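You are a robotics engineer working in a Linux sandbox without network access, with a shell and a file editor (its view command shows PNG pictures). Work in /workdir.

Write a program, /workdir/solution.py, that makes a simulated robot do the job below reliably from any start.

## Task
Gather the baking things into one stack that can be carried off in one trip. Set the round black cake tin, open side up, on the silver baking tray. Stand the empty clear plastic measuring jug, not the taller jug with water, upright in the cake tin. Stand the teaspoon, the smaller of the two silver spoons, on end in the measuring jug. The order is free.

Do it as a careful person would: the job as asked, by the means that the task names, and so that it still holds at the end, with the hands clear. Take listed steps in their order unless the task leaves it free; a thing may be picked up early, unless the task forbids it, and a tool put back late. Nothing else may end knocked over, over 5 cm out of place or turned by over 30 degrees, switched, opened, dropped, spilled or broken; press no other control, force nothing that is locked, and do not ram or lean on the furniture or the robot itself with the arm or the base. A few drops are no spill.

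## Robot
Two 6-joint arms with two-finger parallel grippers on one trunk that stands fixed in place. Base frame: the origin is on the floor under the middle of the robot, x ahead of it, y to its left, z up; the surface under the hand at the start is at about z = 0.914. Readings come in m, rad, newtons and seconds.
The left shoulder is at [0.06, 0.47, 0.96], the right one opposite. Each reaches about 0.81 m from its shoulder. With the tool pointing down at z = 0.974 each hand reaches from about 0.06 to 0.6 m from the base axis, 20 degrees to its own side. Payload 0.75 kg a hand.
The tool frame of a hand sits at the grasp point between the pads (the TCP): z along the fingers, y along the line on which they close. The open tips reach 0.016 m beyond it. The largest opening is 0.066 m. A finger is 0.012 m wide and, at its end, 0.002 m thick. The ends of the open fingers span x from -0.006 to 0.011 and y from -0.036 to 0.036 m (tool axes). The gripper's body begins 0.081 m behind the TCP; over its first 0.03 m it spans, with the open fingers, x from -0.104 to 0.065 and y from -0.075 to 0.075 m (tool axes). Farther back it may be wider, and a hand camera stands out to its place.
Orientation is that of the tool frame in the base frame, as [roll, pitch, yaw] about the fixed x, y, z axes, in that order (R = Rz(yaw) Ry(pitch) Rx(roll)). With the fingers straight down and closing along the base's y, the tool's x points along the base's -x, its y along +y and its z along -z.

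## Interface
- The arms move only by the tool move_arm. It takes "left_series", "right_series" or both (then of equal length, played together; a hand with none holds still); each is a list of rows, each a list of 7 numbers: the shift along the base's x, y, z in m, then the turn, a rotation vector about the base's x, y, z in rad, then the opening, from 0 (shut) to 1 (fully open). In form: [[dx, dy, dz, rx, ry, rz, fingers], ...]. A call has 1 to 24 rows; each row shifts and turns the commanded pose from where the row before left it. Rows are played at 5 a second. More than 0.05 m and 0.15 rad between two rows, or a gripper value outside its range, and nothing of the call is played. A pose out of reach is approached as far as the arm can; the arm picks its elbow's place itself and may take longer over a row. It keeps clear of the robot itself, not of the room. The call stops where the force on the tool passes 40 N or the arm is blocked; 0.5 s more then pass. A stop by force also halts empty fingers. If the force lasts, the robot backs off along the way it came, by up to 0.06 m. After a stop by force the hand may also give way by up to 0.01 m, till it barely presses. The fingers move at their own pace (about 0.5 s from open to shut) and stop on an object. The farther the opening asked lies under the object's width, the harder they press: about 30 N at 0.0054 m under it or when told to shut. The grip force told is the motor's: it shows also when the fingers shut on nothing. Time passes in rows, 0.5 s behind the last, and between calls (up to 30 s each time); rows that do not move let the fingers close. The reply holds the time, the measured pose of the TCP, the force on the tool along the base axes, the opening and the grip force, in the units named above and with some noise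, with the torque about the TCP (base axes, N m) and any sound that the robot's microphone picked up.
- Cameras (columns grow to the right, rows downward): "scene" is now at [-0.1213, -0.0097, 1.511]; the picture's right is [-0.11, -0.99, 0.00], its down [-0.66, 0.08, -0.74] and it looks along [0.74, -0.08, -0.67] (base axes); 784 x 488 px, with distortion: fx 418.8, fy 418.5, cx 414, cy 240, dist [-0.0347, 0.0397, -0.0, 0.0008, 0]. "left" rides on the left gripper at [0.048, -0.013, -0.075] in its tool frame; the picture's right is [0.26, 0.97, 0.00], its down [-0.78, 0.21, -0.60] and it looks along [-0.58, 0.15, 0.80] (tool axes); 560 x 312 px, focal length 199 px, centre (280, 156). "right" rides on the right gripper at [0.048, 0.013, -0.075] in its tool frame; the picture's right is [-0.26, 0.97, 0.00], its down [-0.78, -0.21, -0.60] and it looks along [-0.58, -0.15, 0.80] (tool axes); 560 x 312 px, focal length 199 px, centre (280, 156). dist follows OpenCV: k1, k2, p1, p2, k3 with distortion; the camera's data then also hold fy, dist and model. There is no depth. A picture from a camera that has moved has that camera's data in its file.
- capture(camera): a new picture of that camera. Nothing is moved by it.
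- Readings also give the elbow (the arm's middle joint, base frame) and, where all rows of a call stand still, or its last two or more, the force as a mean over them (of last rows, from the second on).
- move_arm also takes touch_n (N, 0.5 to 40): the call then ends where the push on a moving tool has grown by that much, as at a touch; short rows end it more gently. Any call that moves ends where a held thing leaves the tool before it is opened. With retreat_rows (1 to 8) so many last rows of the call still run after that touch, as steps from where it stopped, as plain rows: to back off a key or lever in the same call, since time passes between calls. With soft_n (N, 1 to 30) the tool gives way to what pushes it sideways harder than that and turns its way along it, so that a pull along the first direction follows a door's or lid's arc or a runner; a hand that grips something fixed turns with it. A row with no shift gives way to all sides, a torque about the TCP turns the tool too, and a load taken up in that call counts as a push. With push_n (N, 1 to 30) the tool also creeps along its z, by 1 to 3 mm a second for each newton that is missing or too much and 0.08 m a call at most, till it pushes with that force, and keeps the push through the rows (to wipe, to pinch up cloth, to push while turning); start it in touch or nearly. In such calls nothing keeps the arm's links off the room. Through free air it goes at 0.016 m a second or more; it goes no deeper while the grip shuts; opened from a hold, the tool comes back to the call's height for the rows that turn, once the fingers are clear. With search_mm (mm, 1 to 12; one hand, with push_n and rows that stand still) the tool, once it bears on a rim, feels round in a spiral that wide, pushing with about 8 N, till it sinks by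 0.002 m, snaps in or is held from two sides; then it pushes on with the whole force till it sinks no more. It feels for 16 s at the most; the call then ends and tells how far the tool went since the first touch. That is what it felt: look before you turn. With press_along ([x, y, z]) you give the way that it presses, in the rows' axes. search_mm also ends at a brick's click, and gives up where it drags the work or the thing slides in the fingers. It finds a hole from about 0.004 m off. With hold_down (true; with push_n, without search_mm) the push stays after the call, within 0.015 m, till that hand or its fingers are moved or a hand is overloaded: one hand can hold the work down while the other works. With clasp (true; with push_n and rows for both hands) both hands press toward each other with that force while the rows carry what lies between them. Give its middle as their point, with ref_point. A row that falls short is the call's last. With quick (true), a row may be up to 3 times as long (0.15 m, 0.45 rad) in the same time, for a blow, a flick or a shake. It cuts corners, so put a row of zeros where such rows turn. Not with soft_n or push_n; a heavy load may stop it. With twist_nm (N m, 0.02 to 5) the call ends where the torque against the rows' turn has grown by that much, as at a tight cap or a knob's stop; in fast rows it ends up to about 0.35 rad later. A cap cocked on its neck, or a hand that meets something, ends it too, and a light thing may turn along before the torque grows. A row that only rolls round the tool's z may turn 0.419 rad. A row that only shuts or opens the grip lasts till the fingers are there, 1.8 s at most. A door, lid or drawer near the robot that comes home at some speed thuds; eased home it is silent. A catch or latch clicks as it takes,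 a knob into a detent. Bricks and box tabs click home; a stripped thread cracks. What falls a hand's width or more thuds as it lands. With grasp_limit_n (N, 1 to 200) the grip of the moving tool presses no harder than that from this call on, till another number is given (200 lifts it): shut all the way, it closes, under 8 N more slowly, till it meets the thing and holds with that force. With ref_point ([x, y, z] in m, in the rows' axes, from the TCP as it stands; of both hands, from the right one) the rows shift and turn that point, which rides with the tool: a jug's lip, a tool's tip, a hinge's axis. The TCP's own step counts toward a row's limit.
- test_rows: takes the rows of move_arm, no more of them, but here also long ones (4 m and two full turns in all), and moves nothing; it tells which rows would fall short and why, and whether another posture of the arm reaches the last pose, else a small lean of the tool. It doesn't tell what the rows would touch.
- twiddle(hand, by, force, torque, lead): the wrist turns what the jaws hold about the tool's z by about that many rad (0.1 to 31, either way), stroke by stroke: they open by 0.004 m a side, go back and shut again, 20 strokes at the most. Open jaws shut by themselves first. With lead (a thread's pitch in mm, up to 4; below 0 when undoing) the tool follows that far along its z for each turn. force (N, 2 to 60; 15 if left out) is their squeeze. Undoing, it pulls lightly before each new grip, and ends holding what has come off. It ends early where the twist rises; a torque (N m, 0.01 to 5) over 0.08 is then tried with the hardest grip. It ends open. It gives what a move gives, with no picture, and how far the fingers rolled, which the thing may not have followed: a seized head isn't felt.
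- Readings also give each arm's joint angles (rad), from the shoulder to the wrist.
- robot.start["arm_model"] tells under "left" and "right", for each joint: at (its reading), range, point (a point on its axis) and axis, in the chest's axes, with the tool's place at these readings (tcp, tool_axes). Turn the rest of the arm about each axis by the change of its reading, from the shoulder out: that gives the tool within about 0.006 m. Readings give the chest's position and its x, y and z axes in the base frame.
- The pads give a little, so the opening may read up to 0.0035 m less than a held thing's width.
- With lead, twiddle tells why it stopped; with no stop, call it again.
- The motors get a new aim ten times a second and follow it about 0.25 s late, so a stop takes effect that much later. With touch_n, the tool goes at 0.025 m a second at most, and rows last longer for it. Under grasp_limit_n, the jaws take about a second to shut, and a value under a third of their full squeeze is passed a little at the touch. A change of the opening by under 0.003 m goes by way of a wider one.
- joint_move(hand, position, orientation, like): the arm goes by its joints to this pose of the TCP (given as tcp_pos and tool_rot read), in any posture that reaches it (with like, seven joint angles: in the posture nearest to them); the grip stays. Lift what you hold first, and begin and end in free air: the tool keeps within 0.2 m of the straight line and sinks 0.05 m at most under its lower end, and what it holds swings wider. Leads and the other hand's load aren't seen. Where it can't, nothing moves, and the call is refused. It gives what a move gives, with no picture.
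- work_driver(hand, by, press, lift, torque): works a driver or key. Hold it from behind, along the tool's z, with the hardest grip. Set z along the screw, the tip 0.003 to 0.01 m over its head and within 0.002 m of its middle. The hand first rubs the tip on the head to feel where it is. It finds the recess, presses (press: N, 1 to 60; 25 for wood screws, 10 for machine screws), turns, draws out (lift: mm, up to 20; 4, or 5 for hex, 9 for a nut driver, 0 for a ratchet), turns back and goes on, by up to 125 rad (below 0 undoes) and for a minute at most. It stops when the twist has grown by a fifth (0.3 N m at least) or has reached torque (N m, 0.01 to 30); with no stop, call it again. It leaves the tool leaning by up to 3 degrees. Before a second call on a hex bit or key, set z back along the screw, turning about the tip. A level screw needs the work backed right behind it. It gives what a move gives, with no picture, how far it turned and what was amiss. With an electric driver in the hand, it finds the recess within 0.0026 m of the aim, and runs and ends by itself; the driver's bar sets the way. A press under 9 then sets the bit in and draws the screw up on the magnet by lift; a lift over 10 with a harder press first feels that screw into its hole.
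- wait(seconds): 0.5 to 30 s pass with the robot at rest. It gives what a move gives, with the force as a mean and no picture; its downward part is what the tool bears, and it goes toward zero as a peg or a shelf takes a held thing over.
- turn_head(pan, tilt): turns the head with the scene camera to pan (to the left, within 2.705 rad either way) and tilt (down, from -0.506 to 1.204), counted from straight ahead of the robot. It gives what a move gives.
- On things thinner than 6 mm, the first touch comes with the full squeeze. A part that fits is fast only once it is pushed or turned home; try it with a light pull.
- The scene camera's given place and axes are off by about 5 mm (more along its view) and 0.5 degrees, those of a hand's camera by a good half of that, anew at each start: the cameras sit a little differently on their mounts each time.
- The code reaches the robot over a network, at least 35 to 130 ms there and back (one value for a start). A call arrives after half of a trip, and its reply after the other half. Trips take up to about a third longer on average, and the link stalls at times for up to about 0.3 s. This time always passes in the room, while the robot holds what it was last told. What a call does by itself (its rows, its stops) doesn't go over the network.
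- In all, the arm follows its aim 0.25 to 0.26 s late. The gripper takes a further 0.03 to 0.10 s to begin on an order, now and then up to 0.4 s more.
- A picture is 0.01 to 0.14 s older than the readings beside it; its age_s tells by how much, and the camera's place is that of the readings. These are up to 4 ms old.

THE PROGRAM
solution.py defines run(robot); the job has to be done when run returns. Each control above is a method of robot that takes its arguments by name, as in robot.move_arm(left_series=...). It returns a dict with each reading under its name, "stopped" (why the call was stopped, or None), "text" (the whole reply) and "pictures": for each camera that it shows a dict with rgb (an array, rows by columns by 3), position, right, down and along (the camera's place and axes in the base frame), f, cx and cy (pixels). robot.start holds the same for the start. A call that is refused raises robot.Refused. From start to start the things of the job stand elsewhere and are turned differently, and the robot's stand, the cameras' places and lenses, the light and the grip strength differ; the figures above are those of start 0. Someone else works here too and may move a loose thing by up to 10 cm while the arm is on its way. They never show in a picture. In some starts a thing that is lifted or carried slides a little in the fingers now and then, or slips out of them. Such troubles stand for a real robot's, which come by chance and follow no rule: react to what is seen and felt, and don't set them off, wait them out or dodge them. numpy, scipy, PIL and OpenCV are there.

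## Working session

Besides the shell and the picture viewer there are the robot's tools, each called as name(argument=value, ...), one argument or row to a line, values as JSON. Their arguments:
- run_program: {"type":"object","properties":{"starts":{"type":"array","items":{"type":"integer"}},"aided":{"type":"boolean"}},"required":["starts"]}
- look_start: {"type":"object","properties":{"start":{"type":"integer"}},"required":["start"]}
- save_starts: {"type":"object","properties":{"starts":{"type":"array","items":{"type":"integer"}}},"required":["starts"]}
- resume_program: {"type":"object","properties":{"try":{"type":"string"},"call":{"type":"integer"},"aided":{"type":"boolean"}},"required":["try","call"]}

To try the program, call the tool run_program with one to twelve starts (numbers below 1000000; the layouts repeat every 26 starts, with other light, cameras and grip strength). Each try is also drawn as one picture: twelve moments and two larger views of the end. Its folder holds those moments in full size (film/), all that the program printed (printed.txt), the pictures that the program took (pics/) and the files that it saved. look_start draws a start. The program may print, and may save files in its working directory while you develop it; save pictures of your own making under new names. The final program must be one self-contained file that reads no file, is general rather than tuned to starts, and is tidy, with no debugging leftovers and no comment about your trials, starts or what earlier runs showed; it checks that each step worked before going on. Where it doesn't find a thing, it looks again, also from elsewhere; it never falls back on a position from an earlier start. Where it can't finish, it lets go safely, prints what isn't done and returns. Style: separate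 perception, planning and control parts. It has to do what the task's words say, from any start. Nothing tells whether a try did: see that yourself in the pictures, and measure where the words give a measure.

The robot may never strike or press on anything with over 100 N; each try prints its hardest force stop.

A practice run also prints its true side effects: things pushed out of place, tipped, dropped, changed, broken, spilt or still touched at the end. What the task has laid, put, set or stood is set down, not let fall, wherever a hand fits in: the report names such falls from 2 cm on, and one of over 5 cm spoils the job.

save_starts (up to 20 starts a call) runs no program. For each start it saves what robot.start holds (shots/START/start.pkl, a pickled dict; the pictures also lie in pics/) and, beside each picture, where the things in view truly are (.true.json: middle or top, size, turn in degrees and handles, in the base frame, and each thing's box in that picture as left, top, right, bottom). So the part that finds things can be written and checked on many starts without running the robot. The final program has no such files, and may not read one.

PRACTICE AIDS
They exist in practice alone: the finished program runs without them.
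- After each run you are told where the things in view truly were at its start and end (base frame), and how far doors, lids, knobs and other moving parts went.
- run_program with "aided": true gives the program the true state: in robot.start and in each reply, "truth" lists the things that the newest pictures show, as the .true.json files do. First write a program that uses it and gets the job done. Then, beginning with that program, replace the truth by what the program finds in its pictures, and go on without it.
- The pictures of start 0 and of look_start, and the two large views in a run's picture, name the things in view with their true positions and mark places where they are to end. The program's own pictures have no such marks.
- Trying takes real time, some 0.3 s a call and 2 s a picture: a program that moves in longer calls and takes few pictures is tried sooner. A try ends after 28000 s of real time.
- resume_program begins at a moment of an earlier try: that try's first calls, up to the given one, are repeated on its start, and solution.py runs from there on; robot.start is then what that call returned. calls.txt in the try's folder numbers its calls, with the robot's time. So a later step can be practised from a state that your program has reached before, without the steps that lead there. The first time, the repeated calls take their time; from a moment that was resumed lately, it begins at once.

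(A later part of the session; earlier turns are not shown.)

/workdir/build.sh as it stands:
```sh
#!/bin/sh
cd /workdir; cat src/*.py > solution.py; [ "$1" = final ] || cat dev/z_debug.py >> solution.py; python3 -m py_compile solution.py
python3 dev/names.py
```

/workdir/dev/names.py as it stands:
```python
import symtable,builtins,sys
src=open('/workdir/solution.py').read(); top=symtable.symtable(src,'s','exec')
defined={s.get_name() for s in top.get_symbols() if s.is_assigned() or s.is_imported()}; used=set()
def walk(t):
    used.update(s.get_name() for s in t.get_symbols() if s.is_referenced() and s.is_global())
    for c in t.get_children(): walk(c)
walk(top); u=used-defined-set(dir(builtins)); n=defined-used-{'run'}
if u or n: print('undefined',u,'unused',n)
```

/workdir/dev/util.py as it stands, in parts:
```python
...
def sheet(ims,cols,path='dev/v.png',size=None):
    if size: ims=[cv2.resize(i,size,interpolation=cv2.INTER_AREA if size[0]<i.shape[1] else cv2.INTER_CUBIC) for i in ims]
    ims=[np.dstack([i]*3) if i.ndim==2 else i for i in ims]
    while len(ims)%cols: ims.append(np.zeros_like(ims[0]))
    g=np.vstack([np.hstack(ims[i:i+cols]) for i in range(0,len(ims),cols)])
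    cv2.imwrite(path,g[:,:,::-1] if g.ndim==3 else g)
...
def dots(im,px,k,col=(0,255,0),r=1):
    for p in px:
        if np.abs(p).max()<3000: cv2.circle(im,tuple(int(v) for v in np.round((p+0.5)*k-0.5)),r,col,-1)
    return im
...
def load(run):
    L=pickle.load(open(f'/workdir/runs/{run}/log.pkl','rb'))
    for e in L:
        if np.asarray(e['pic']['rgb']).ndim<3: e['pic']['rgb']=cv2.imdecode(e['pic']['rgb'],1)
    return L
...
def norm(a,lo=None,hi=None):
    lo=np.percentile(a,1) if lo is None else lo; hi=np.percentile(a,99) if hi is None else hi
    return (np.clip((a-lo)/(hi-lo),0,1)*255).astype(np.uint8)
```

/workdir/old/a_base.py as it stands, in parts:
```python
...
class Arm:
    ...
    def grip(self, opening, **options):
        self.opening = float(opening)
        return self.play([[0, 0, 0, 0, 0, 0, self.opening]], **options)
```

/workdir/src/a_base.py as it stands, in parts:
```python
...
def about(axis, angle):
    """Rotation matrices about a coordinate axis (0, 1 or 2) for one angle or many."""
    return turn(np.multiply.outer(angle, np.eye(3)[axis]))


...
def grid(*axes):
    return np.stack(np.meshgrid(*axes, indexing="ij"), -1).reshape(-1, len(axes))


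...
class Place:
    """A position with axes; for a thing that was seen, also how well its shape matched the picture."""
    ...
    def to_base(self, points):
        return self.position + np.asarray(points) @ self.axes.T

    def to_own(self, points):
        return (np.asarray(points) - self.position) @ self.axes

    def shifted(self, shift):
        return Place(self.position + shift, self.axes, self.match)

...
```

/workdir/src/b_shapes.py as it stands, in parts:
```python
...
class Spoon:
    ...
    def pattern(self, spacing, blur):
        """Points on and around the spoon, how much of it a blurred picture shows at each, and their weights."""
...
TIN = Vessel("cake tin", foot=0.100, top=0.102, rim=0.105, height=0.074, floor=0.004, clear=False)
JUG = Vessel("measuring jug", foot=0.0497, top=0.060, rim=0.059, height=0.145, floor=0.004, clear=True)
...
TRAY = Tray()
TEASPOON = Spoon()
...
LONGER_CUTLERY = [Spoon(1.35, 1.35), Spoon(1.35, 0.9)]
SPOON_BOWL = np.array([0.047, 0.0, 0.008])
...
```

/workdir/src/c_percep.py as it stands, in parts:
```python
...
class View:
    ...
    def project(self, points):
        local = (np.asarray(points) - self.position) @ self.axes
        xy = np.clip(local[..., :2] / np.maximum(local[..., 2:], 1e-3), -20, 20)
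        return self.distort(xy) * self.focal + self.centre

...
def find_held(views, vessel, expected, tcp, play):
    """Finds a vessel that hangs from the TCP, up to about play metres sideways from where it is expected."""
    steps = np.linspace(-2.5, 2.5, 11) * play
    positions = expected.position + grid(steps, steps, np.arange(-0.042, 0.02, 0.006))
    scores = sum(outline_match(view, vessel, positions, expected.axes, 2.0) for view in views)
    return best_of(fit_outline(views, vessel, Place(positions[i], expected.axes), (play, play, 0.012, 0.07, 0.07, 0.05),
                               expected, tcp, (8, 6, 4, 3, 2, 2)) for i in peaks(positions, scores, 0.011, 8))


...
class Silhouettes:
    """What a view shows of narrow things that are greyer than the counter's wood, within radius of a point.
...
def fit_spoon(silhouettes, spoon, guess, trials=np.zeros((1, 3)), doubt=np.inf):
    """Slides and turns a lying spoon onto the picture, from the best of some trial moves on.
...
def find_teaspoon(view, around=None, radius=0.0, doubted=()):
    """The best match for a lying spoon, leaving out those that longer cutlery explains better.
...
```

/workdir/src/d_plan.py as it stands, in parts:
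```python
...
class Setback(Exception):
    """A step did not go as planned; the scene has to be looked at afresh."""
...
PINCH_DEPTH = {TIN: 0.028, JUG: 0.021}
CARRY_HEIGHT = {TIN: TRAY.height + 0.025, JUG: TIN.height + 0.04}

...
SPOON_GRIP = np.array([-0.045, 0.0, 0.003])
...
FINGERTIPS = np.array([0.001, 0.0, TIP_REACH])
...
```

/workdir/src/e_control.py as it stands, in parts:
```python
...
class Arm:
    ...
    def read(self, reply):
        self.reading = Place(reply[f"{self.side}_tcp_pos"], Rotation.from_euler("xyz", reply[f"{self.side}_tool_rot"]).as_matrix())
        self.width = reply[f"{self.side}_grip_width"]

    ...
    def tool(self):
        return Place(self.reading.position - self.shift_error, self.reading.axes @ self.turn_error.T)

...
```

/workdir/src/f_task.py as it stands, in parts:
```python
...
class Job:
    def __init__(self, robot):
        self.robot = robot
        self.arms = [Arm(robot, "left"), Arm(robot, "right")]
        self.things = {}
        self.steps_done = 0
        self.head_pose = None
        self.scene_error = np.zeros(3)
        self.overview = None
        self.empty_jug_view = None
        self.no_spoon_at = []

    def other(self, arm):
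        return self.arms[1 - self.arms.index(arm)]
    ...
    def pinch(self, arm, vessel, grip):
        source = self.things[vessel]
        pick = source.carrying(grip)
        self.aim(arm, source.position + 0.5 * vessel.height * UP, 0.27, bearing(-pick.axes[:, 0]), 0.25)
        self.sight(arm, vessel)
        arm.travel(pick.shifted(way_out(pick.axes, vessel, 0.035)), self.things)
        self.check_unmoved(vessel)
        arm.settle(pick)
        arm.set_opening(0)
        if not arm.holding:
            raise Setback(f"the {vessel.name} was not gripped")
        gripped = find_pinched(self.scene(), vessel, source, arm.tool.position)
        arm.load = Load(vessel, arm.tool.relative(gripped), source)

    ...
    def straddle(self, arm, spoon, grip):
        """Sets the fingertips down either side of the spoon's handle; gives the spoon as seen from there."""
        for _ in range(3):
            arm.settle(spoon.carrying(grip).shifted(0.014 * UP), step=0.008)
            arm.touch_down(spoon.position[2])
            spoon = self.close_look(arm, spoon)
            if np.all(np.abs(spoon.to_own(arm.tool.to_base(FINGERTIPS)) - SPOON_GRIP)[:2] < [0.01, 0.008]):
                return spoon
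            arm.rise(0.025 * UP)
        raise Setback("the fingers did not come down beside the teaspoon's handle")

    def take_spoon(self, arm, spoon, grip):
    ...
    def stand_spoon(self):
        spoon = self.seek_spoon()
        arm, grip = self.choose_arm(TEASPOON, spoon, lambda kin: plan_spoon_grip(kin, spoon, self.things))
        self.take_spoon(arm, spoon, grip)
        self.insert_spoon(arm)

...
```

```bash
cd /workdir && python3 - <<'E'
from dev.ed import *
sub('d_plan.py','CARRY_HEIGHT = {TIN: TRAY.height + 0.025, JUG: TIN.height + 0.04}','CARRY_HEIGHT = {TIN: TRAY.height + 0.075, JUG: TIN.height + 0.055}  # clears the support even if it slides to the fingertips')
sub('c_percep.py','np.arange(-0.042, 0.02, 0.006)','np.arange(-0.06, 0.02, 0.006)')
sub('f_task.py','''spoon.to_own(arm.tool.to_base(FINGERTIPS)) - SPOON_GRIP)''','''spoon.to_own(arm.tool.to_base(FINGERTIPS)) - grip.to_base(FINGERTIPS))''')
sub('f_task.py','''        if not arm.holding:
            raise Setback("the teaspoon was not gripped")
''','''        if not arm.holding:
            self.spoon_misses += 1
            raise Setback("the teaspoon was not gripped")
''')
sub('f_task.py','''        self.take_spoon(arm, spoon, grip)
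''','''        self.take_spoon(arm, spoon, grip.shifted([0.008 * min(self.spoon_misses, 3), 0, 0]))  # the handle rises toward the bowl
''')
sub('f_task.py','''        self.no_spoon_at = []
''','''        self.no_spoon_at = []
        self.spoon_misses = 0
''')
E
./build.sh; OMP_NUM_THREADS=1 python3 -m dev.t8 | sed 's/| sp.*c / c /'; OMP_NUM_THREADS=1 python3 -m dev.rep 014 015 017 018 019 | grep -o '\(tin\|jug\) push [^|]*' | awk '{split($3,p,",");split($6,e,","); printf "%s %s/%s/%s; ", substr($1,1,1),p[2],e[2],e[3]}'
```

```text
undefined set() unused {'sys'}
0 lean 0.3 s 0.0/0.0/0.4 tip 0.03 sh 15 | lean 0.7 s 0.1/0.5/0.4 tip 0.15 at -128 sh 0  c 0.8
1 lean 0.5 s 0.0/0.0/0.5 tip 0.17 sh 45 | lean 0.3 s 0.0/0.1/0.5 tip 0.15 at 107 sh 0  c 0.7
2 lean 0.4 s 0.0/0.0/0.5 tip 0.15 sh 30 | lean 0.4 s 0.0/0.3/0.4 tip 0.18 at -66 sh 0  c 0.7
3 lean 0.4 s 0.0/0.0/0.6 tip 0.15 sh 41 | lean 0.6 s 0.0/0.4/0.4 tip 0.15 at -126 sh 0  c 1.3
4 lean 0.4 s 0.0/0.0/0.6 tip 0.15 sh 45 | lean 0.6 s 0.0/0.5/0.4 tip 0.05 at 74 sh 0  c 0.7
5 lean 0.5 s 0.0/0.0/0.5 tip 0.15 sh 47 | lean 0.5 s 0.0/0.4/0.5 tip 0.13 at 95 sh 0  c 1.3
6 lean 0.4 s 0.0/0.0/0.6 tip 0.15 sh 41 | lean 0.6 s 0.0/0.5/0.5 tip 0.15 at -106 sh 0  c 0.7
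7 lean 0.4 s 0.0/0.0/0.5 tip 0.07 sh 47 | lean 0.6 s 0.0/0.4/0.5 tip 0.13 at -64 sh 0  c 0.7
8 lean 0.5 s 0.0/0.0/0.6 tip 0.18 sh 60 | lean 0.7 s 0.0/0.4/0.4 tip 0.15 at -128 sh 0  c 0.7
9 lean 0.4 s 0.0/0.0/0.6 tip 0.15 sh 41 | lean 0.6 s 0.0/0.1/0.5 tip 0.13 at -126 sh 0  c 0.7
10 lean 0.4 s 0.0/0.0/0.5 tip 0.15 sh 30 | lean 0.3 s 0.0/0.5/0.5 tip 0.08 at -93 sh 0  c 0.7
11 lean 0.4 s 0.0/0.2/0.6 tip 0.15 sh 41 | lean 0.6 s 0.0/0.0/0.4 tip 0.15 at -126 sh 0  c 0.7
12 lean 0.5 s 0.0/0.0/0.6 tip 0.18 sh 45 | lean 0.4 s 0.0/0.1/0.4 tip 0.15 at -104 sh 0  c 0.6
13 lean 0.2 s 0.0/0.0/0.4 tip 0.00 sh 58 | lean 0.7 s 0.0/0.2/0.5 tip 0.18 at 128 sh 8  c 0.8
14 lean 0.4 s 0.0/0.0/0.5 tip 0.10 sh 15 | lean 0.8 s 0.1/0.3/0.4 tip 0.05 at 130 sh 0  c 0.7
15 lean 0.3 s 0.0/0.0/0.4 tip 0.02 sh 0 | lean 0.8 s 0.0/0.4/0.5 tip 0.10 at -130 sh 0  c 0.7
16 lean 0.4 s 0.0/0.0/0.6 tip 0.15 sh 41 | lean 0.5 s 0.0/0.1/0.4 tip 0.15 at -55 sh 0  c 0.7
17 -
18 lean 0.3 s 0.0/0.0/0.4 tip 0.02 sh 15 | lean 0.6 s 0.0/0.0/0.4 tip 0.15 at 54 sh 0  c 0.7
19 lean 0.4 s 0.0/0.0/0.6 tip 0.15 sh 41 | lean 0.6 s 0.0/0.4/0.5 tip 0.13 at -126 sh 0  c 0.7
20 lean 0.1 s 0.0/0.0/0.4 tip 0.00 sh 41 | lean 0.8 s 0.0/0.3/0.4 tip 0.13 at 130 sh 8  c 0.7
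21 lean 0.1 s 0.0/0.0/0.4 tip 0.00 sh 61 | lean 0.8 s 0.4/0.4/0.5 tip 0.20 at -110 sh 8  c 2.0
22 lean 0.2 s 0.0/0.3/0.4 tip 0.00 sh 61 | lean 0.8 s 0.5/0.5/0.5 tip 0.27 at -140 sh 16  c 3.3
23 lean 0.3 s 0.0/0.0/0.4 tip 0.03 sh 15 | lean 0.8 s 0.1/0.4/0.5 tip 0.15 at -120 sh 0  c 0.8
24 lean 0.1 s 0.0/0.0/0.4 tip 0.00 sh 61 | lean 0.8 s 0.0/0.4/0.5 tip 0.20 at 130 sh 8  c 1.4
25 -
t -2/4/0; j 3/6/12; t 3/-2/-2; j -4/-8/5; t -14/-4/1; j 5/0/4; t 1/4/2; j 0/-1/3; t -3/1/-2; j 0/3/8; j 0/2/9; t -7/4/-1; j 2/2/8; t -4/3/4; j -5/5/10; t 3/12/-4; j -7/-1/0; j -7/0/0; j -5/0/0; t -2/1/-1; j -2/3/8; t -12/-3/3; j 0/-1/1; t -4/3/-2; j -8/-5/4; t -5/1/-1; j -1/10/2; t 0/6/6; j -1/-6/-1; t -15/-11/-1; j 1/-7/3; j 3/-4/3; t 1/-6/-4; j 0/2/4; t -1/-9/-4; j 2/-12/7; t -4/9/3; j -3/1/-1; t -16/-1/0; j 3/9/0; t -1/0/-4; j -5/5/3; t 2/12/-4; j -7/-1/0; t -15/-11/-1; j 1/-7/3; t -3/-9/-4; t -2/-8/-4; j 0/-12/7; t -2/0/-4; j -5/5/3; t -8/-13/-1; j 3/-1/-2; t 1/-3/-6; j 8/-3/3; t -4/-3/4; j -8/-2/7; t -7/-3/-5; j -2/-1/7; t -6/-7/7; t -6/-5/7; j 0/4/1; t -9/-7/-9; j -8/-4/11; t -2/-1/-2; j -1/-10/1; t 11/9/-10; t 10/9/-10; j 5/4/6; t 4/24/-7; j -3/15/0; t -8/-6/-9; j -9/-4/12; t 1/5/-2; j -15/-2/-1; t -4/8/5; j -10/-2/2; t -4/-3/-2; j -1/-10/1; t 12/10/-10; t -3/-5/6; j 5/5/5; t 3/23/-6; j 2/15/0; 
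```

```bash
cd /workdir && ./build.sh && grep -n 'spoon_misses\|^CARRY_HEIGHT\|TEASPOON_HANDLE' solution.py | cut -c1-150; ls runs | tail -3
```

```text
undefined set() unused {'sys'}
210:TEASPOON_HANDLE = Spoon(extent=0.07)
594:    return fit_spoon(Silhouettes(view, expected.position, 0.06, least_share=0.35), TEASPOON_HANDLE, expected, trials, 0.065)
794:CARRY_HEIGHT = {TIN: TRAY.height + 0.075, JUG: TIN.height + 0.055}  # clears the support even if it slides to the fingertips
1115:        self.spoon_misses = 0
1312:            self.spoon_misses += 1
1336:        self.take_spoon(arm, spoon, grip.shifted([0.008 * min(self.spoon_misses, 3), 0, 0]))  # the handle rises toward the bowl
019_start47
019_start48
019_start50
```

run_program(
  starts=[38,64,74,60,61,62,63,65],
  aided=true,
)

```text
start 38: the program ran to its end; ended at 175 s after 95 calls; force stops 0; side effects: none; picture: runs/020_start38/film.png
truly, at the start (base frame, m): cake tin middle [0.511, -0.199, 0.951], turned 167.0 degrees; baking tray middle [0.485, 0.089, 0.923], turned 0.0 degrees; measuring jug middle [0.493, 0.441, 0.986], turned -174.0 degrees; teaspoon middle [0.332, 0.351, 0.921], turned 105.0 degrees; measuring jug top [0.508, 0.443, 0.918], turned -174.0 degrees
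truly, at the end (base frame, m): cake tin middle [0.44, 0.092, 0.955], turned 161.0 degrees; baking tray middle [0.485, 0.089, 0.923], turned 0.0 degrees; measuring jug middle [0.449, 0.095, 0.994], turned -160.0 degrees; teaspoon middle [0.503, 0.084, 0.995], turned 120.0 degrees; measuring jug top [0.462, 0.1, 0.926], turned -160.0 degrees; dinner plate middle [0.43, 0.745, 0.933], turned -73.0 degrees; dinner plate middle [0.43, 0.745, 0.926], turned -90.0 degrees
Looking again: the cake tin was not gripped.
The stack is complete.

start 64: the program ran to its end; ended at 149 s after 83 calls; force stops 0; side effects: none; picture: runs/020_start64/film.png
truly, at the start (base frame, m): cake tin middle [0.511, -0.199, 0.951], turned 167.0 degrees; baking tray middle [0.485, 0.089, 0.923], turned 0.0 degrees; measuring jug middle [0.493, 0.441, 0.986], turned -174.0 degrees; teaspoon middle [0.332, 0.351, 0.921], turned 105.0 degrees; measuring jug top [0.508, 0.443, 0.918], turned -174.0 degrees
truly, at the end (base frame, m): cake tin middle [0.44, 0.093, 0.955], turned 152.0 degrees; baking tray middle [0.485, 0.089, 0.923], turned 0.0 degrees; measuring jug middle [0.448, 0.095, 0.994], turned -163.0 degrees; teaspoon middle [0.478, 0.072, 0.993], turned 126.0 degrees; measuring jug top [0.462, 0.099, 0.926], turned -163.0 degrees; dinner plate middle [0.43, 0.745, 0.933], turned -73.0 degrees; dinner plate middle [0.43, 0.745, 0.926], turned -90.0 degrees
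The stack is complete.

start 74: the program ran to its end; ended at 133 s after 74 calls; force stops 0; side effects: none; picture: runs/020_start74/film.png
truly, at the start (base frame, m): cake tin middle [0.586, -0.373, 0.951], turned -12.0 degrees; baking tray middle [0.534, -0.072, 0.923], turned 176.0 degrees; measuring jug middle [0.698, 0.314, 0.986], turned -136.0 degrees; teaspoon middle [0.422, 0.361, 0.921], turned -168.0 degrees; measuring jug top [0.709, 0.324, 0.918], turned -136.0 degrees; dinner plate middle [0.53, 0.645, 0.933], turned -73.0 degrees; dinner plate middle [0.53, 0.645, 0.926], turned -90.0 degrees
truly, at the end (base frame, m): cake tin middle [0.469, -0.058, 0.955], turned -11.0 degrees; baking tray middle [0.534, -0.072, 0.923], turned 176.0 degrees; measuring jug middle [0.465, -0.04, 0.994], turned -135.0 degrees; teaspoon middle [0.489, -0.05, 0.991], turned 128.0 degrees; measuring jug top [0.475, -0.029, 0.926], turned -135.0 degrees; dinner plate middle [0.53, 0.645, 0.933], turned -73.0 degrees; dinner plate middle [0.53, 0.645, 0.926], turned -90.0 degrees
The stack is complete.

start 60: the program ran to its end; ended at 145 s after 78 calls; force stops 0; side effects: none; picture: runs/020_start60/film.png
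truly, at the start (base frame, m): cake tin middle [0.56, -0.288, 0.951], turned -17.0 degrees; baking tray middle [0.55, 0.05, 0.923], turned 0.0 degrees; measuring jug middle [0.626, 0.387, 0.986], turned -155.0 degrees; teaspoon middle [0.395, 0.311, 0.921], turned -63.0 degrees
truly, at the end (base frame, m): cake tin middle [0.49, 0.054, 0.955], turned -21.0 degrees; baking tray middle [0.55, 0.05, 0.923], turned 0.0 degrees; measuring jug middle [0.498, 0.06, 0.994], turned -143.0 degrees; teaspoon middle [0.532, 0.054, 0.991], turned 138.0 degrees; measuring jug top [0.51, 0.069, 0.926], turned -143.0 degrees; dinner plate middle [0.53, 0.695, 0.933], turned -73.0 degrees; dinner plate middle [0.53, 0.695, 0.926], turned -90.0 degrees
The stack is complete.

start 61: the program ran to its end; ended at 144 s after 80 calls; force stops 0; side effects: none; picture: runs/020_start61/film.png
truly, at the start (base frame, m): cake tin middle [0.507, -0.325, 0.951], turned -72.0 degrees; baking tray middle [0.5, 0.05, 0.923], turned 0.0 degrees; measuring jug middle [0.544, 0.345, 0.986], turned -143.0 degrees; teaspoon middle [0.36, 0.363, 0.921], turned 57.0 degrees; measuring jug top [0.556, 0.354, 0.918], turned -143.0 degrees
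truly, at the end (base frame, m): cake tin middle [0.46, 0.054, 0.955], turned -76.0 degrees; baking tray middle [0.5, 0.05, 0.923], turned 0.0 degrees; measuring jug middle [0.474, 0.058, 0.994], turned -153.0 degrees; teaspoon middle [0.514, 0.05, 0.993], turned 148.0 degrees; measuring jug top [0.487, 0.065, 0.926], turned -153.0 degrees; dinner plate middle [0.48, 0.695, 0.933], turned -73.0 degrees; dinner plate middle [0.48, 0.695, 0.926], turned -90.0 degrees
Looking again: the measuring jug has been moved.
The stack is complete.

start 62: the program ran to its end; ended at 148 s after 89 calls; force stops 0; side effects: none; picture: runs/020_start62/film.png
truly, at the start (base frame, m): cake tin middle [0.346, -0.209, 0.951], turned -151.0 degrees; baking tray middle [0.41, 0.097, 0.923], turned 1.0 degrees; measuring jug middle [0.528, 0.331, 0.986], turned 180.0 degrees; teaspoon middle [0.348, 0.384, 0.921], turned -160.0 degrees; measuring jug top [0.543, 0.331, 0.918], turned 180.0 degrees
truly, at the end (base frame, m): cake tin middle [0.36, 0.098, 0.955], turned -163.0 degrees; baking tray middle [0.41, 0.097, 0.923], turned 1.0 degrees; measuring jug middle [0.368, 0.093, 0.994], turned 179.0 degrees; teaspoon middle [0.399, 0.077, 0.99], turned 127.0 degrees; dinner plate middle [0.43, 0.745, 0.933], turned -73.0 degrees; dinner plate middle [0.43, 0.745, 0.926], turned -90.0 degrees
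Looking again: the cake tin has been moved.
The stack is complete.

start 63: the program ran to its end; ended at 188 s after 78 calls; force stops 0; side effects: none; picture: runs/020_start63/film.png
truly, at the start (base frame, m): cake tin middle [0.575, -0.274, 0.951], turned 60.0 degrees; baking tray middle [0.5, 0.05, 0.923], turned 0.0 degrees; measuring jug middle [0.509, 0.365, 0.986], turned -146.0 degrees; teaspoon middle [0.314, 0.281, 0.921], turned -112.0 degrees; measuring jug top [0.521, 0.373, 0.918], turned -146.0 degrees
truly, at the end (base frame, m): cake tin middle [0.458, 0.052, 0.955], turned 48.0 degrees; baking tray middle [0.5, 0.05, 0.923], turned 0.0 degrees; measuring jug middle [0.465, 0.056, 0.994], turned -145.0 degrees; teaspoon middle [0.418, 0.205, 0.921], turned 12.0 degrees; measuring jug top [0.477, 0.064, 0.926], turned -145.0 degrees; dinner plate middle [0.48, 0.695, 0.933], turned -73.0 degrees; dinner plate middle [0.48, 0.695, 0.926], turned -90.0 degrees
Looking again: the teaspoon is not in the fingers.
Looking again: no arm can take the teaspoon to its place.
Looking again: no arm can take the teaspoon to its place.
Looking again: no arm can take the teaspoon to its place.
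Looking again: no arm can take the teaspoon to its place.
Looking again: no arm can take the teaspoon to its place.
Looking again: no arm can take the teaspoon to its place.
Looking again: no arm can take the teaspoon to its place.
Looking again: no arm can take the teaspoon to its place.
Looking again: no arm can take the teaspoon to its place.
Looking again: no arm can take the teaspoon to its place.
Looking again: no arm can take the teaspoon to its place.
Looking again: no arm can take the teaspoon to its place.
Looking again: no arm can take the teaspoon to its place.
Not done: the teaspoon in the measuring jug.

start 65: the program ran to its end; ended at 295 s after 154 calls; force stops 0; side effects: fork tipped; fork was pushed out of place; dessert spoon was pushed out of place; picture: runs/020_start65/film.png
truly, at the start (base frame, m): cake tin middle [0.51, -0.339, 0.951], turned 115.0 degrees; baking tray middle [0.488, -0.008, 0.923], turned -167.0 degrees; measuring jug middle [0.58, 0.318, 0.986], turned 104.0 degrees; teaspoon middle [0.353, 0.252, 0.921], turned -149.0 degrees; measuring jug top [0.583, 0.304, 0.918], turned 104.0 degrees
truly, at the end (base frame, m): cake tin middle [0.43, -0.02, 0.955], turned 107.0 degrees; baking tray middle [0.488, -0.008, 0.923], turned -167.0 degrees; measuring jug middle [0.417, -0.017, 0.994], turned 2.0 degrees; teaspoon middle [0.404, 0.11, 0.931], turned -134.0 degrees; measuring jug top [0.402, -0.017, 0.926], turned 2.0 degrees; dinner plate middle [0.43, 0.645, 0.933], turned -73.0 degrees; dinner plate middle [0.43, 0.645, 0.926], turned -90.0 degrees
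Looking again: the measuring jug is not in the fingers.
Looking again: the teaspoon is not under the fingers.
Looking again: the teaspoon is not in the fingers.
Looking again: the teaspoon is not in the fingers.
The stack is complete.
```

```bash
cd /workdir && grep -v 'find_tray\|find_vessel\|sink/\|settle/\|check_unmoved\|find_again' runs/020_start65/out.txt | awk '/plan_transfer measuring/{p=1} p' | grep 'SETBACK\|find_teaspoon\|evidence\|find_jug\|left the tool\|spoon\[\|plan_spoon\|take_spoon/hand\|survey/scene' | sed 's/off [-0-9,]* //' | cut -c1-190; echo; grep -B3 -A3 'left the tool' runs/020_start63/out.txt | cut -c1-190
```

```text
39 58.4 l transfer/move 460,145,1171 Fz -6.3 w 0.3 row 9 (left hand): the held thing left the tool jug[500,205,986 y84 t0 f914] jb[499,190,918]
SETBACK the measuring jug is not in the fingers
43 PIC 12 scene next_step/survey/scene 
  = find_jug  <491,187,914 y82 t0 m0.89>
70 PIC 21 scene next_step/survey/scene jb[408,-23,926]
  = find_jug  <404,-27,922 y2 t0 m0.73>
  = find_teaspoon  <345,248,914 y-149 t0 m0.90>
  = plan_spoon_grip  <-55,0,16 y0 t146 m0.00>
72 PIC 22 left take_spoon/hand_view/look 
  = find_teaspoon  <352,254,914 y-151 t0 m0.88>
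73 125.5 l travel/move 396,280,973 Fz -3.4 w 38.1  spoon[355,267,921 y-152 t15 f910]
  = find_teaspoon_handle  <347,262,914 y-156 t0 m0.00>
SETBACK the teaspoon is not under the fingers
77 PIC 24 scene next_step/survey/scene 
  = find_jug  <404,-27,922 y4 t0 m0.74>
  = spoon_evidence  0.150
  = find_teaspoon  <354,318,914 y-161 t0 m0.88>
  = plan_spoon_grip  <-55,0,16 y0 t146 m0.00>
79 PIC 25 left take_spoon/hand_view/look 
  = find_teaspoon  <362,328,914 y-162 t0 m0.87>
  = find_teaspoon_handle  <359,327,914 y-159 t0 m0.91>
  = find_teaspoon_handle  <357,326,914 y-159 t0 m0.95>
91 159.2 l shut_on_surface/press_down 409,347,927 Fz 9.5 w 7.3  spoon[361,326,921 y-159 t16 f910]
92 160.8 l rise/move 406,347,954 Fz -8.9 w 6.8  spoon[357,327,949 y-161 t21 f935]
93 161.9 l rise/move 411,346,972 Fz -9.7 w 0.8  spoon[361,328,962 y-168 t86 f942]
SETBACK the teaspoon is not in the fingers
94 162.9 l let_go/set_opening 411,346,973 Fz -8.2 w 38.1  spoon[371,365,921 y176 t14 f911]
95 164.8 l rise/move 432,354,1060 Fz -9.2 w 38.1  spoon[371,366,921 y176 t18 f910]
97 PIC 28 scene next_step/survey/scene 
  = find_jug  <404,-27,922 y4 t0 m0.73>
  = spoon_evidence  0.000
  = find_teaspoon  <362,359,914 y173 t0 m0.88>
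  = plan_spoon_grip  <-55,0,16 y0 t146 m0.00>
99 PIC 29 left take_spoon/hand_view/look 
  = find_teaspoon  <371,369,914 y173 t0 m0.90>
  = find_teaspoon_handle  <369,371,914 y171 t0 m0.93>
  = find_teaspoon_handle  <369,370,914 y173 t0 m0.93>
107 191.8 l shut_on_surface/press_down 425,366,928 Fz 9.8 w 16.4  spoon[371,366,921 y177 t18 f910]
108 194.2 l shut_on_surface/press_down 424,364,928 Fz 9.1 w 7.4  spoon[370,367,922 y178 t21 f909]
109 195.7 l rise/move 422,363,953 Fz -8.6 w 7.4  spoon[368,367,949 y178 t21 f935]
110 196.9 l rise/move 425,362,972 Fz -9.4 w 7.4  spoon[371,366,966 y178 t21 f954]
111 200.8 l travel/move 340,99,1190 Fz 7.7 w 0.8  spoon[330,103,1137 y152 t102 f1067]
SETBACK the teaspoon is not in the fingers
112 202.2 l let_go/set_opening 341,99,1190 Fz 6.4 w 37.8  spoon[404,110,931 y-132 t26 f914]
113 204.1 l rise/move 326,115,1258 Fz -19.4 w 37.8  spoon[404,110,931 y-134 t7 f915]
115 PIC 32 scene next_step/survey/scene 
  = find_jug  <404,-27,922 y4 t0 m0.74>
  = spoon_evidence  0.000
  = find_teaspoon  <667,639,914 y-83 t0 m0.61>
  = find_teaspoon  <612,631,914 y-93 t0 m0.61>
  = find_teaspoon  <590,533,914 y79 t0 m0.55>
  = find_teaspoon  <668,639,914 y-85 t0 m0.61>
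  = find_teaspoon  <629,658,914 y-90 t0 m0.78>
  = plan_spoon_grip  <-52,-7,16 y-134 t140 m0.00>
126 PIC 37 left take_spoon/hand_view/look 
  = find_teaspoon  <620,648,914 y-90 t0 m0.72>
  = find_teaspoon_handle  <615,651,914 y-89 t0 m0.72>
  = find_teaspoon_handle  <614,659,914 y-89 t0 m0.69>
154 PIC 42 scene next_step/survey/scene 
  = find_jug  <399,-21,922 y2 t0 m0.64>
  = spoon_evidence  1.000
  = find_teaspoon  <785,493,914 y81 t0 m0.53>

59 103.8 l shut_on_surface/press_down 335,331,928 off -1,2,-16 Fz 9.0 w 16.3  
60 105.5 l shut_on_surface/press_down 336,331,928 off -1,2,-17 Fz 9.0 w 7.2  spoon[316,280,921 y-112 t6 f912]
61 107.1 l rise/move 332,332,960 off -5,3,-29 Fz -9.4 w 7.2  spoon[311,282,954 y-112 t4 f945]
62 112.2 l travel/move 368,172,1175 off 0,0,0 Fz 8.5 w 0.1 row 21 (left hand): the held thing left the tool spoon[418,205,921 y12 t18 f910]
SETBACK the teaspoon is not in the fingers
63 113.1 l let_go/set_opening 366,173,1174 off -1,1,0 Fz 9.3 w 38.1  
64 115.1 l rise/move 350,191,1256 off -6,4,7 Fz -17.4 w 38.1  
```

View /workdir/runs/020_start65/film.png

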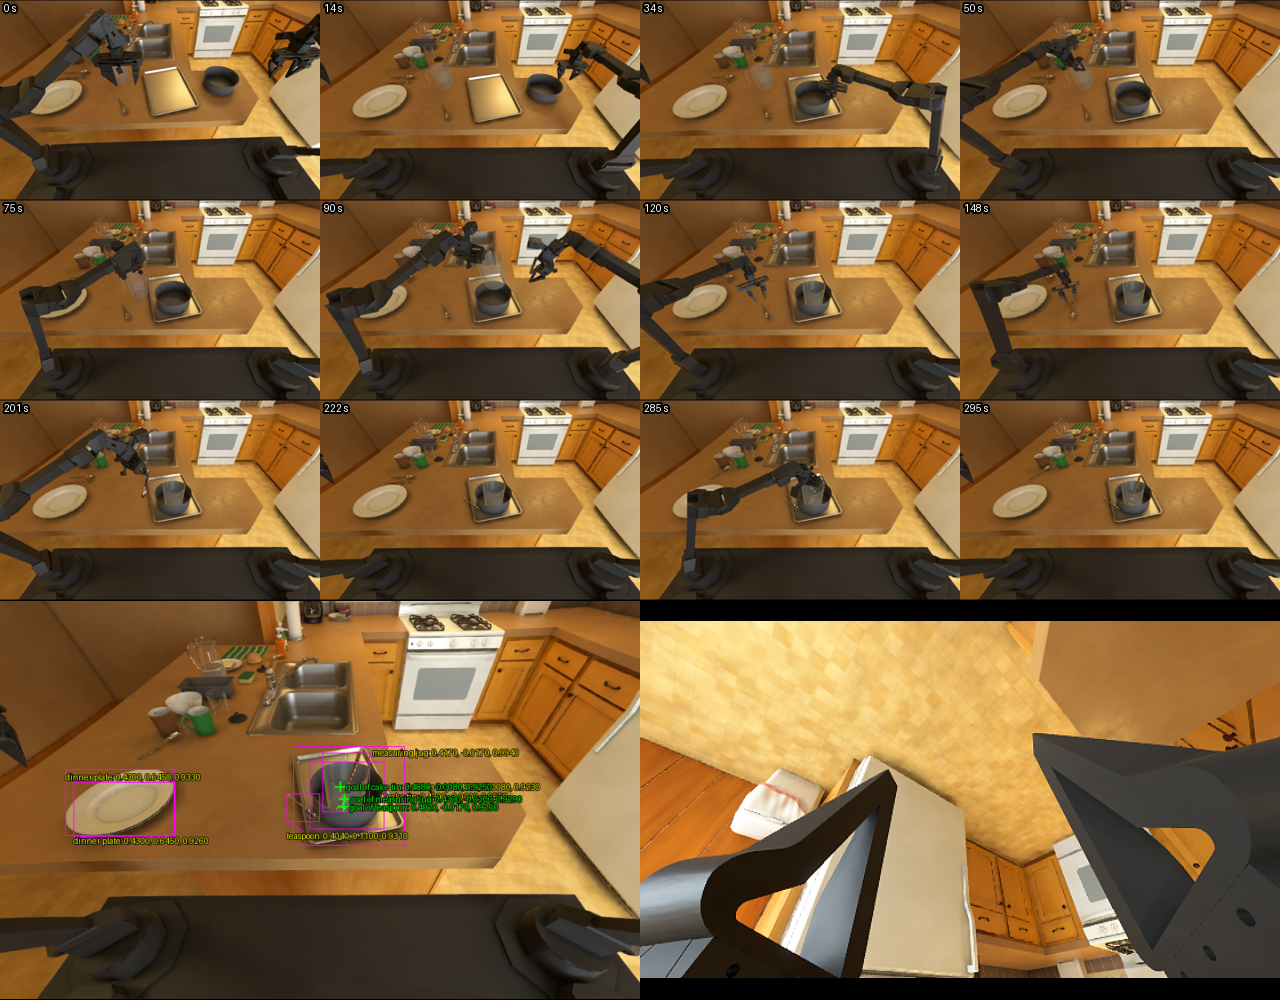

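```bash
cd /workdir && grep -H ' w [01]\.[0-9] ' runs/0*/out.txt | sed 's/runs.//; s/.out.txt:/ /' | awk '{for(i=1;i<=NF;i++) if($i=="w") w=$(i+1); a[$1]=a[$1]" "w(($0~/left the tool/)?"L":"")} END{for(k in a) print k,a[k]}' | sort; grep PIC runs/020_start65/out.txt | tail -10 | cut -c1-60; OMP_NUM_THREADS=1 python3 -m dev.pv 020_start65:28:.42,.05,.93:3.5 020_start65:32:.42,.05,.93:3.5 020_start65:36 020_start65:37 020_start65:41 020_start63:22:.42,.12,.93:3.5
```

```text
117 PIC 33 scene seek_spoon/viewpoints/scene 
119 PIC 34 scene seek_spoon/viewpoints/scene 
121 PIC 35 scene seek_spoon/viewpoints/scene 
123 PIC 36 left viewpoints/hand_view/look 
126 PIC 37 left take_spoon/hand_view/look 
131 PIC 38 left close_look/hand_view/look 
135 PIC 39 left close_look/hand_view/look 
142 PIC 40 scene insert_spoon/check_unmoved/scene 
143 PIC 41 left sight/hand_view/look 
154 PIC 42 scene next_step/survey/scene awk: cmd. line:1: error: attempt to use non-function `w' in function call
```

View /workdir/dev/v.png

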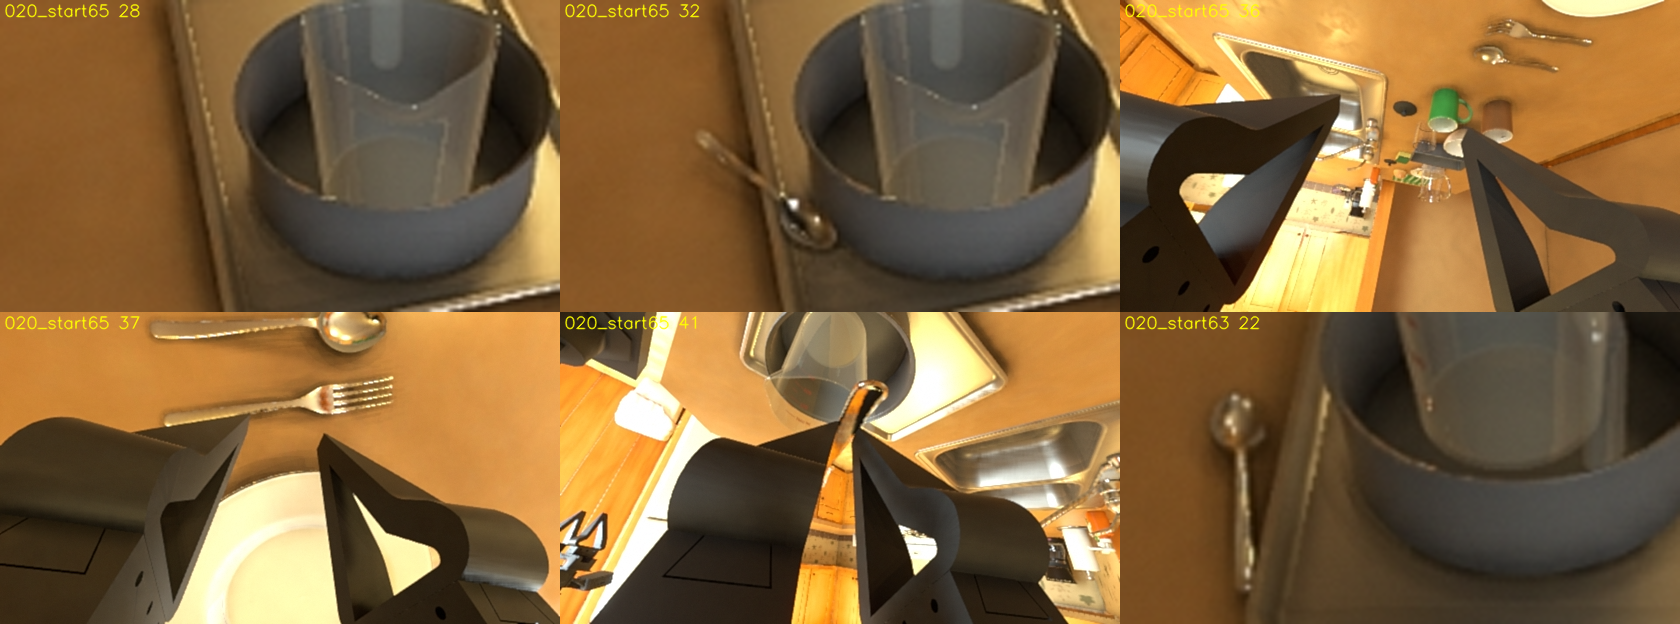

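```bash
cd /workdir && python3 - <<'E'
import re,glob
for f in sorted(glob.glob('runs/0*/out.txt')):
    x=[m[1]+('L' if 'left the tool' in m[0] else '') for m in re.finditer(r'.* w ([01]\.\d) .*',open(f).read())]
    if x: print(f[5:-8],' '.join(x),end='; ')
E
grep -c . runs/020_start65/calls.txt
cat > dev/t19.py <<'E'
from dev.t18 import *
ims=[];B=[]
for a in sys.argv[1:]:
    r,i,p=a.split(':'); x,y,yaw=eval(p); exp=Place([x,y,.914],about(2,np.radians(yaw)))
    v,tool=hv(load(r)[int(i)]); S=Silhouettes(v,exp.to_base(SPOON_BOWL),0.09); f=find_teaspoon(v,exp.to_base(SPOON_BOWL),.05)
    riv=[fit_spoon(S,sh,f,grid([-0.024,-0.018,-0.012],[0],[0])) for sh in LONGER_CUTLERY]; print(S.scale,f.match,[q.match for q in riv])
    im=up(v.rgb,2)
    for sh,q,c in ((TEASPOON,f,(0,255,0)),(LONGER_CUTLERY[1],riv[1],(0,0,255))):
        p,w,_=sh.pattern(.002,.0005); dots(im,v.project(q.to_base(p[np.abs(w-.5)<.45])),2,c)
    ims.append(im[:400,260:900]); B.append(up(norm(S.image*(.4+.6*S.usable)+.15*(1-S.usable),0,1),2)[:400,260:900])
sheet(ims+B,len(ims))
E
grep -h -A1 'take_spoon/hand_view' runs/018_start25/out.txt runs/018_start27/out.txt
```

```text
010_start2 0.1 0.1 0.1 0.1 0.0 0.0; 011_start12 0.0 0.0 0.0 0.2 0.3 0.0; 011_start2 0.0; 011_start21 0.0; 015_start15 0.0L; 015_start18 0.1; 015_start20 1.9 1.9 1.9 1.9 1.9 1.9; 017_start15 0.0L; 018_start29 0.0; 019_start30 0.0L; 019_start38 0.2 0.1 0.0 0.0 0.2 0.3 0.0 0.2 0.0 0.0 0.3 0.0 0.1 0.0; 019_start47 1.9 1.9 1.9 1.9 1.9 1.9 1.9; 019_start48 0.0L 0.0; 020_start38 0.0; 020_start63 0.1L; 020_start65 0.3L 0.8 0.8; 154
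59 PIC 20 left take_spoon/hand_view/look 
  = find_teaspoon  <407,321,914 y-163 t0 m0.72>
--
54 PIC 17 left take_spoon/hand_view/look 
  = find_teaspoon  <294,366,914 y28 t0 m0.73>
```

```bash
cd /workdir && OMP_NUM_THREADS=1 python3 -m dev.t19 020_start65:37:.629,.658,-90 018_start25:20:.407,.321,-163 018_start27:17:.294,.366,28; grep ' w 1.9' runs/019_start47/out.txt | head -2 | cut -c1-150
```

```text
1165.0361003360645 0.7226677783457821 [np.float64(0.5722162794013885), np.float64(0.6316875540441947)]
1174.7177722755061 0.7212782953197878 [np.float64(0.6931983094678004), np.float64(0.7028869771336462)]
1180.720110539983 0.7273472429379558 [np.float64(0.5778130621972665), np.float64(0.6614880738512129)]
64 120.5 l shut_on_surface/press_down 396,145,927 off -2,3,-18 Fz 11.2 w 1.9  spoon[456,154,926 y16 t90 f905]
65 122.2 l rise/move 393,148,947 off -5,6,-43 Fz -9.9 w 1.9  spoon[453,157,944 y16 t93 f924]
```

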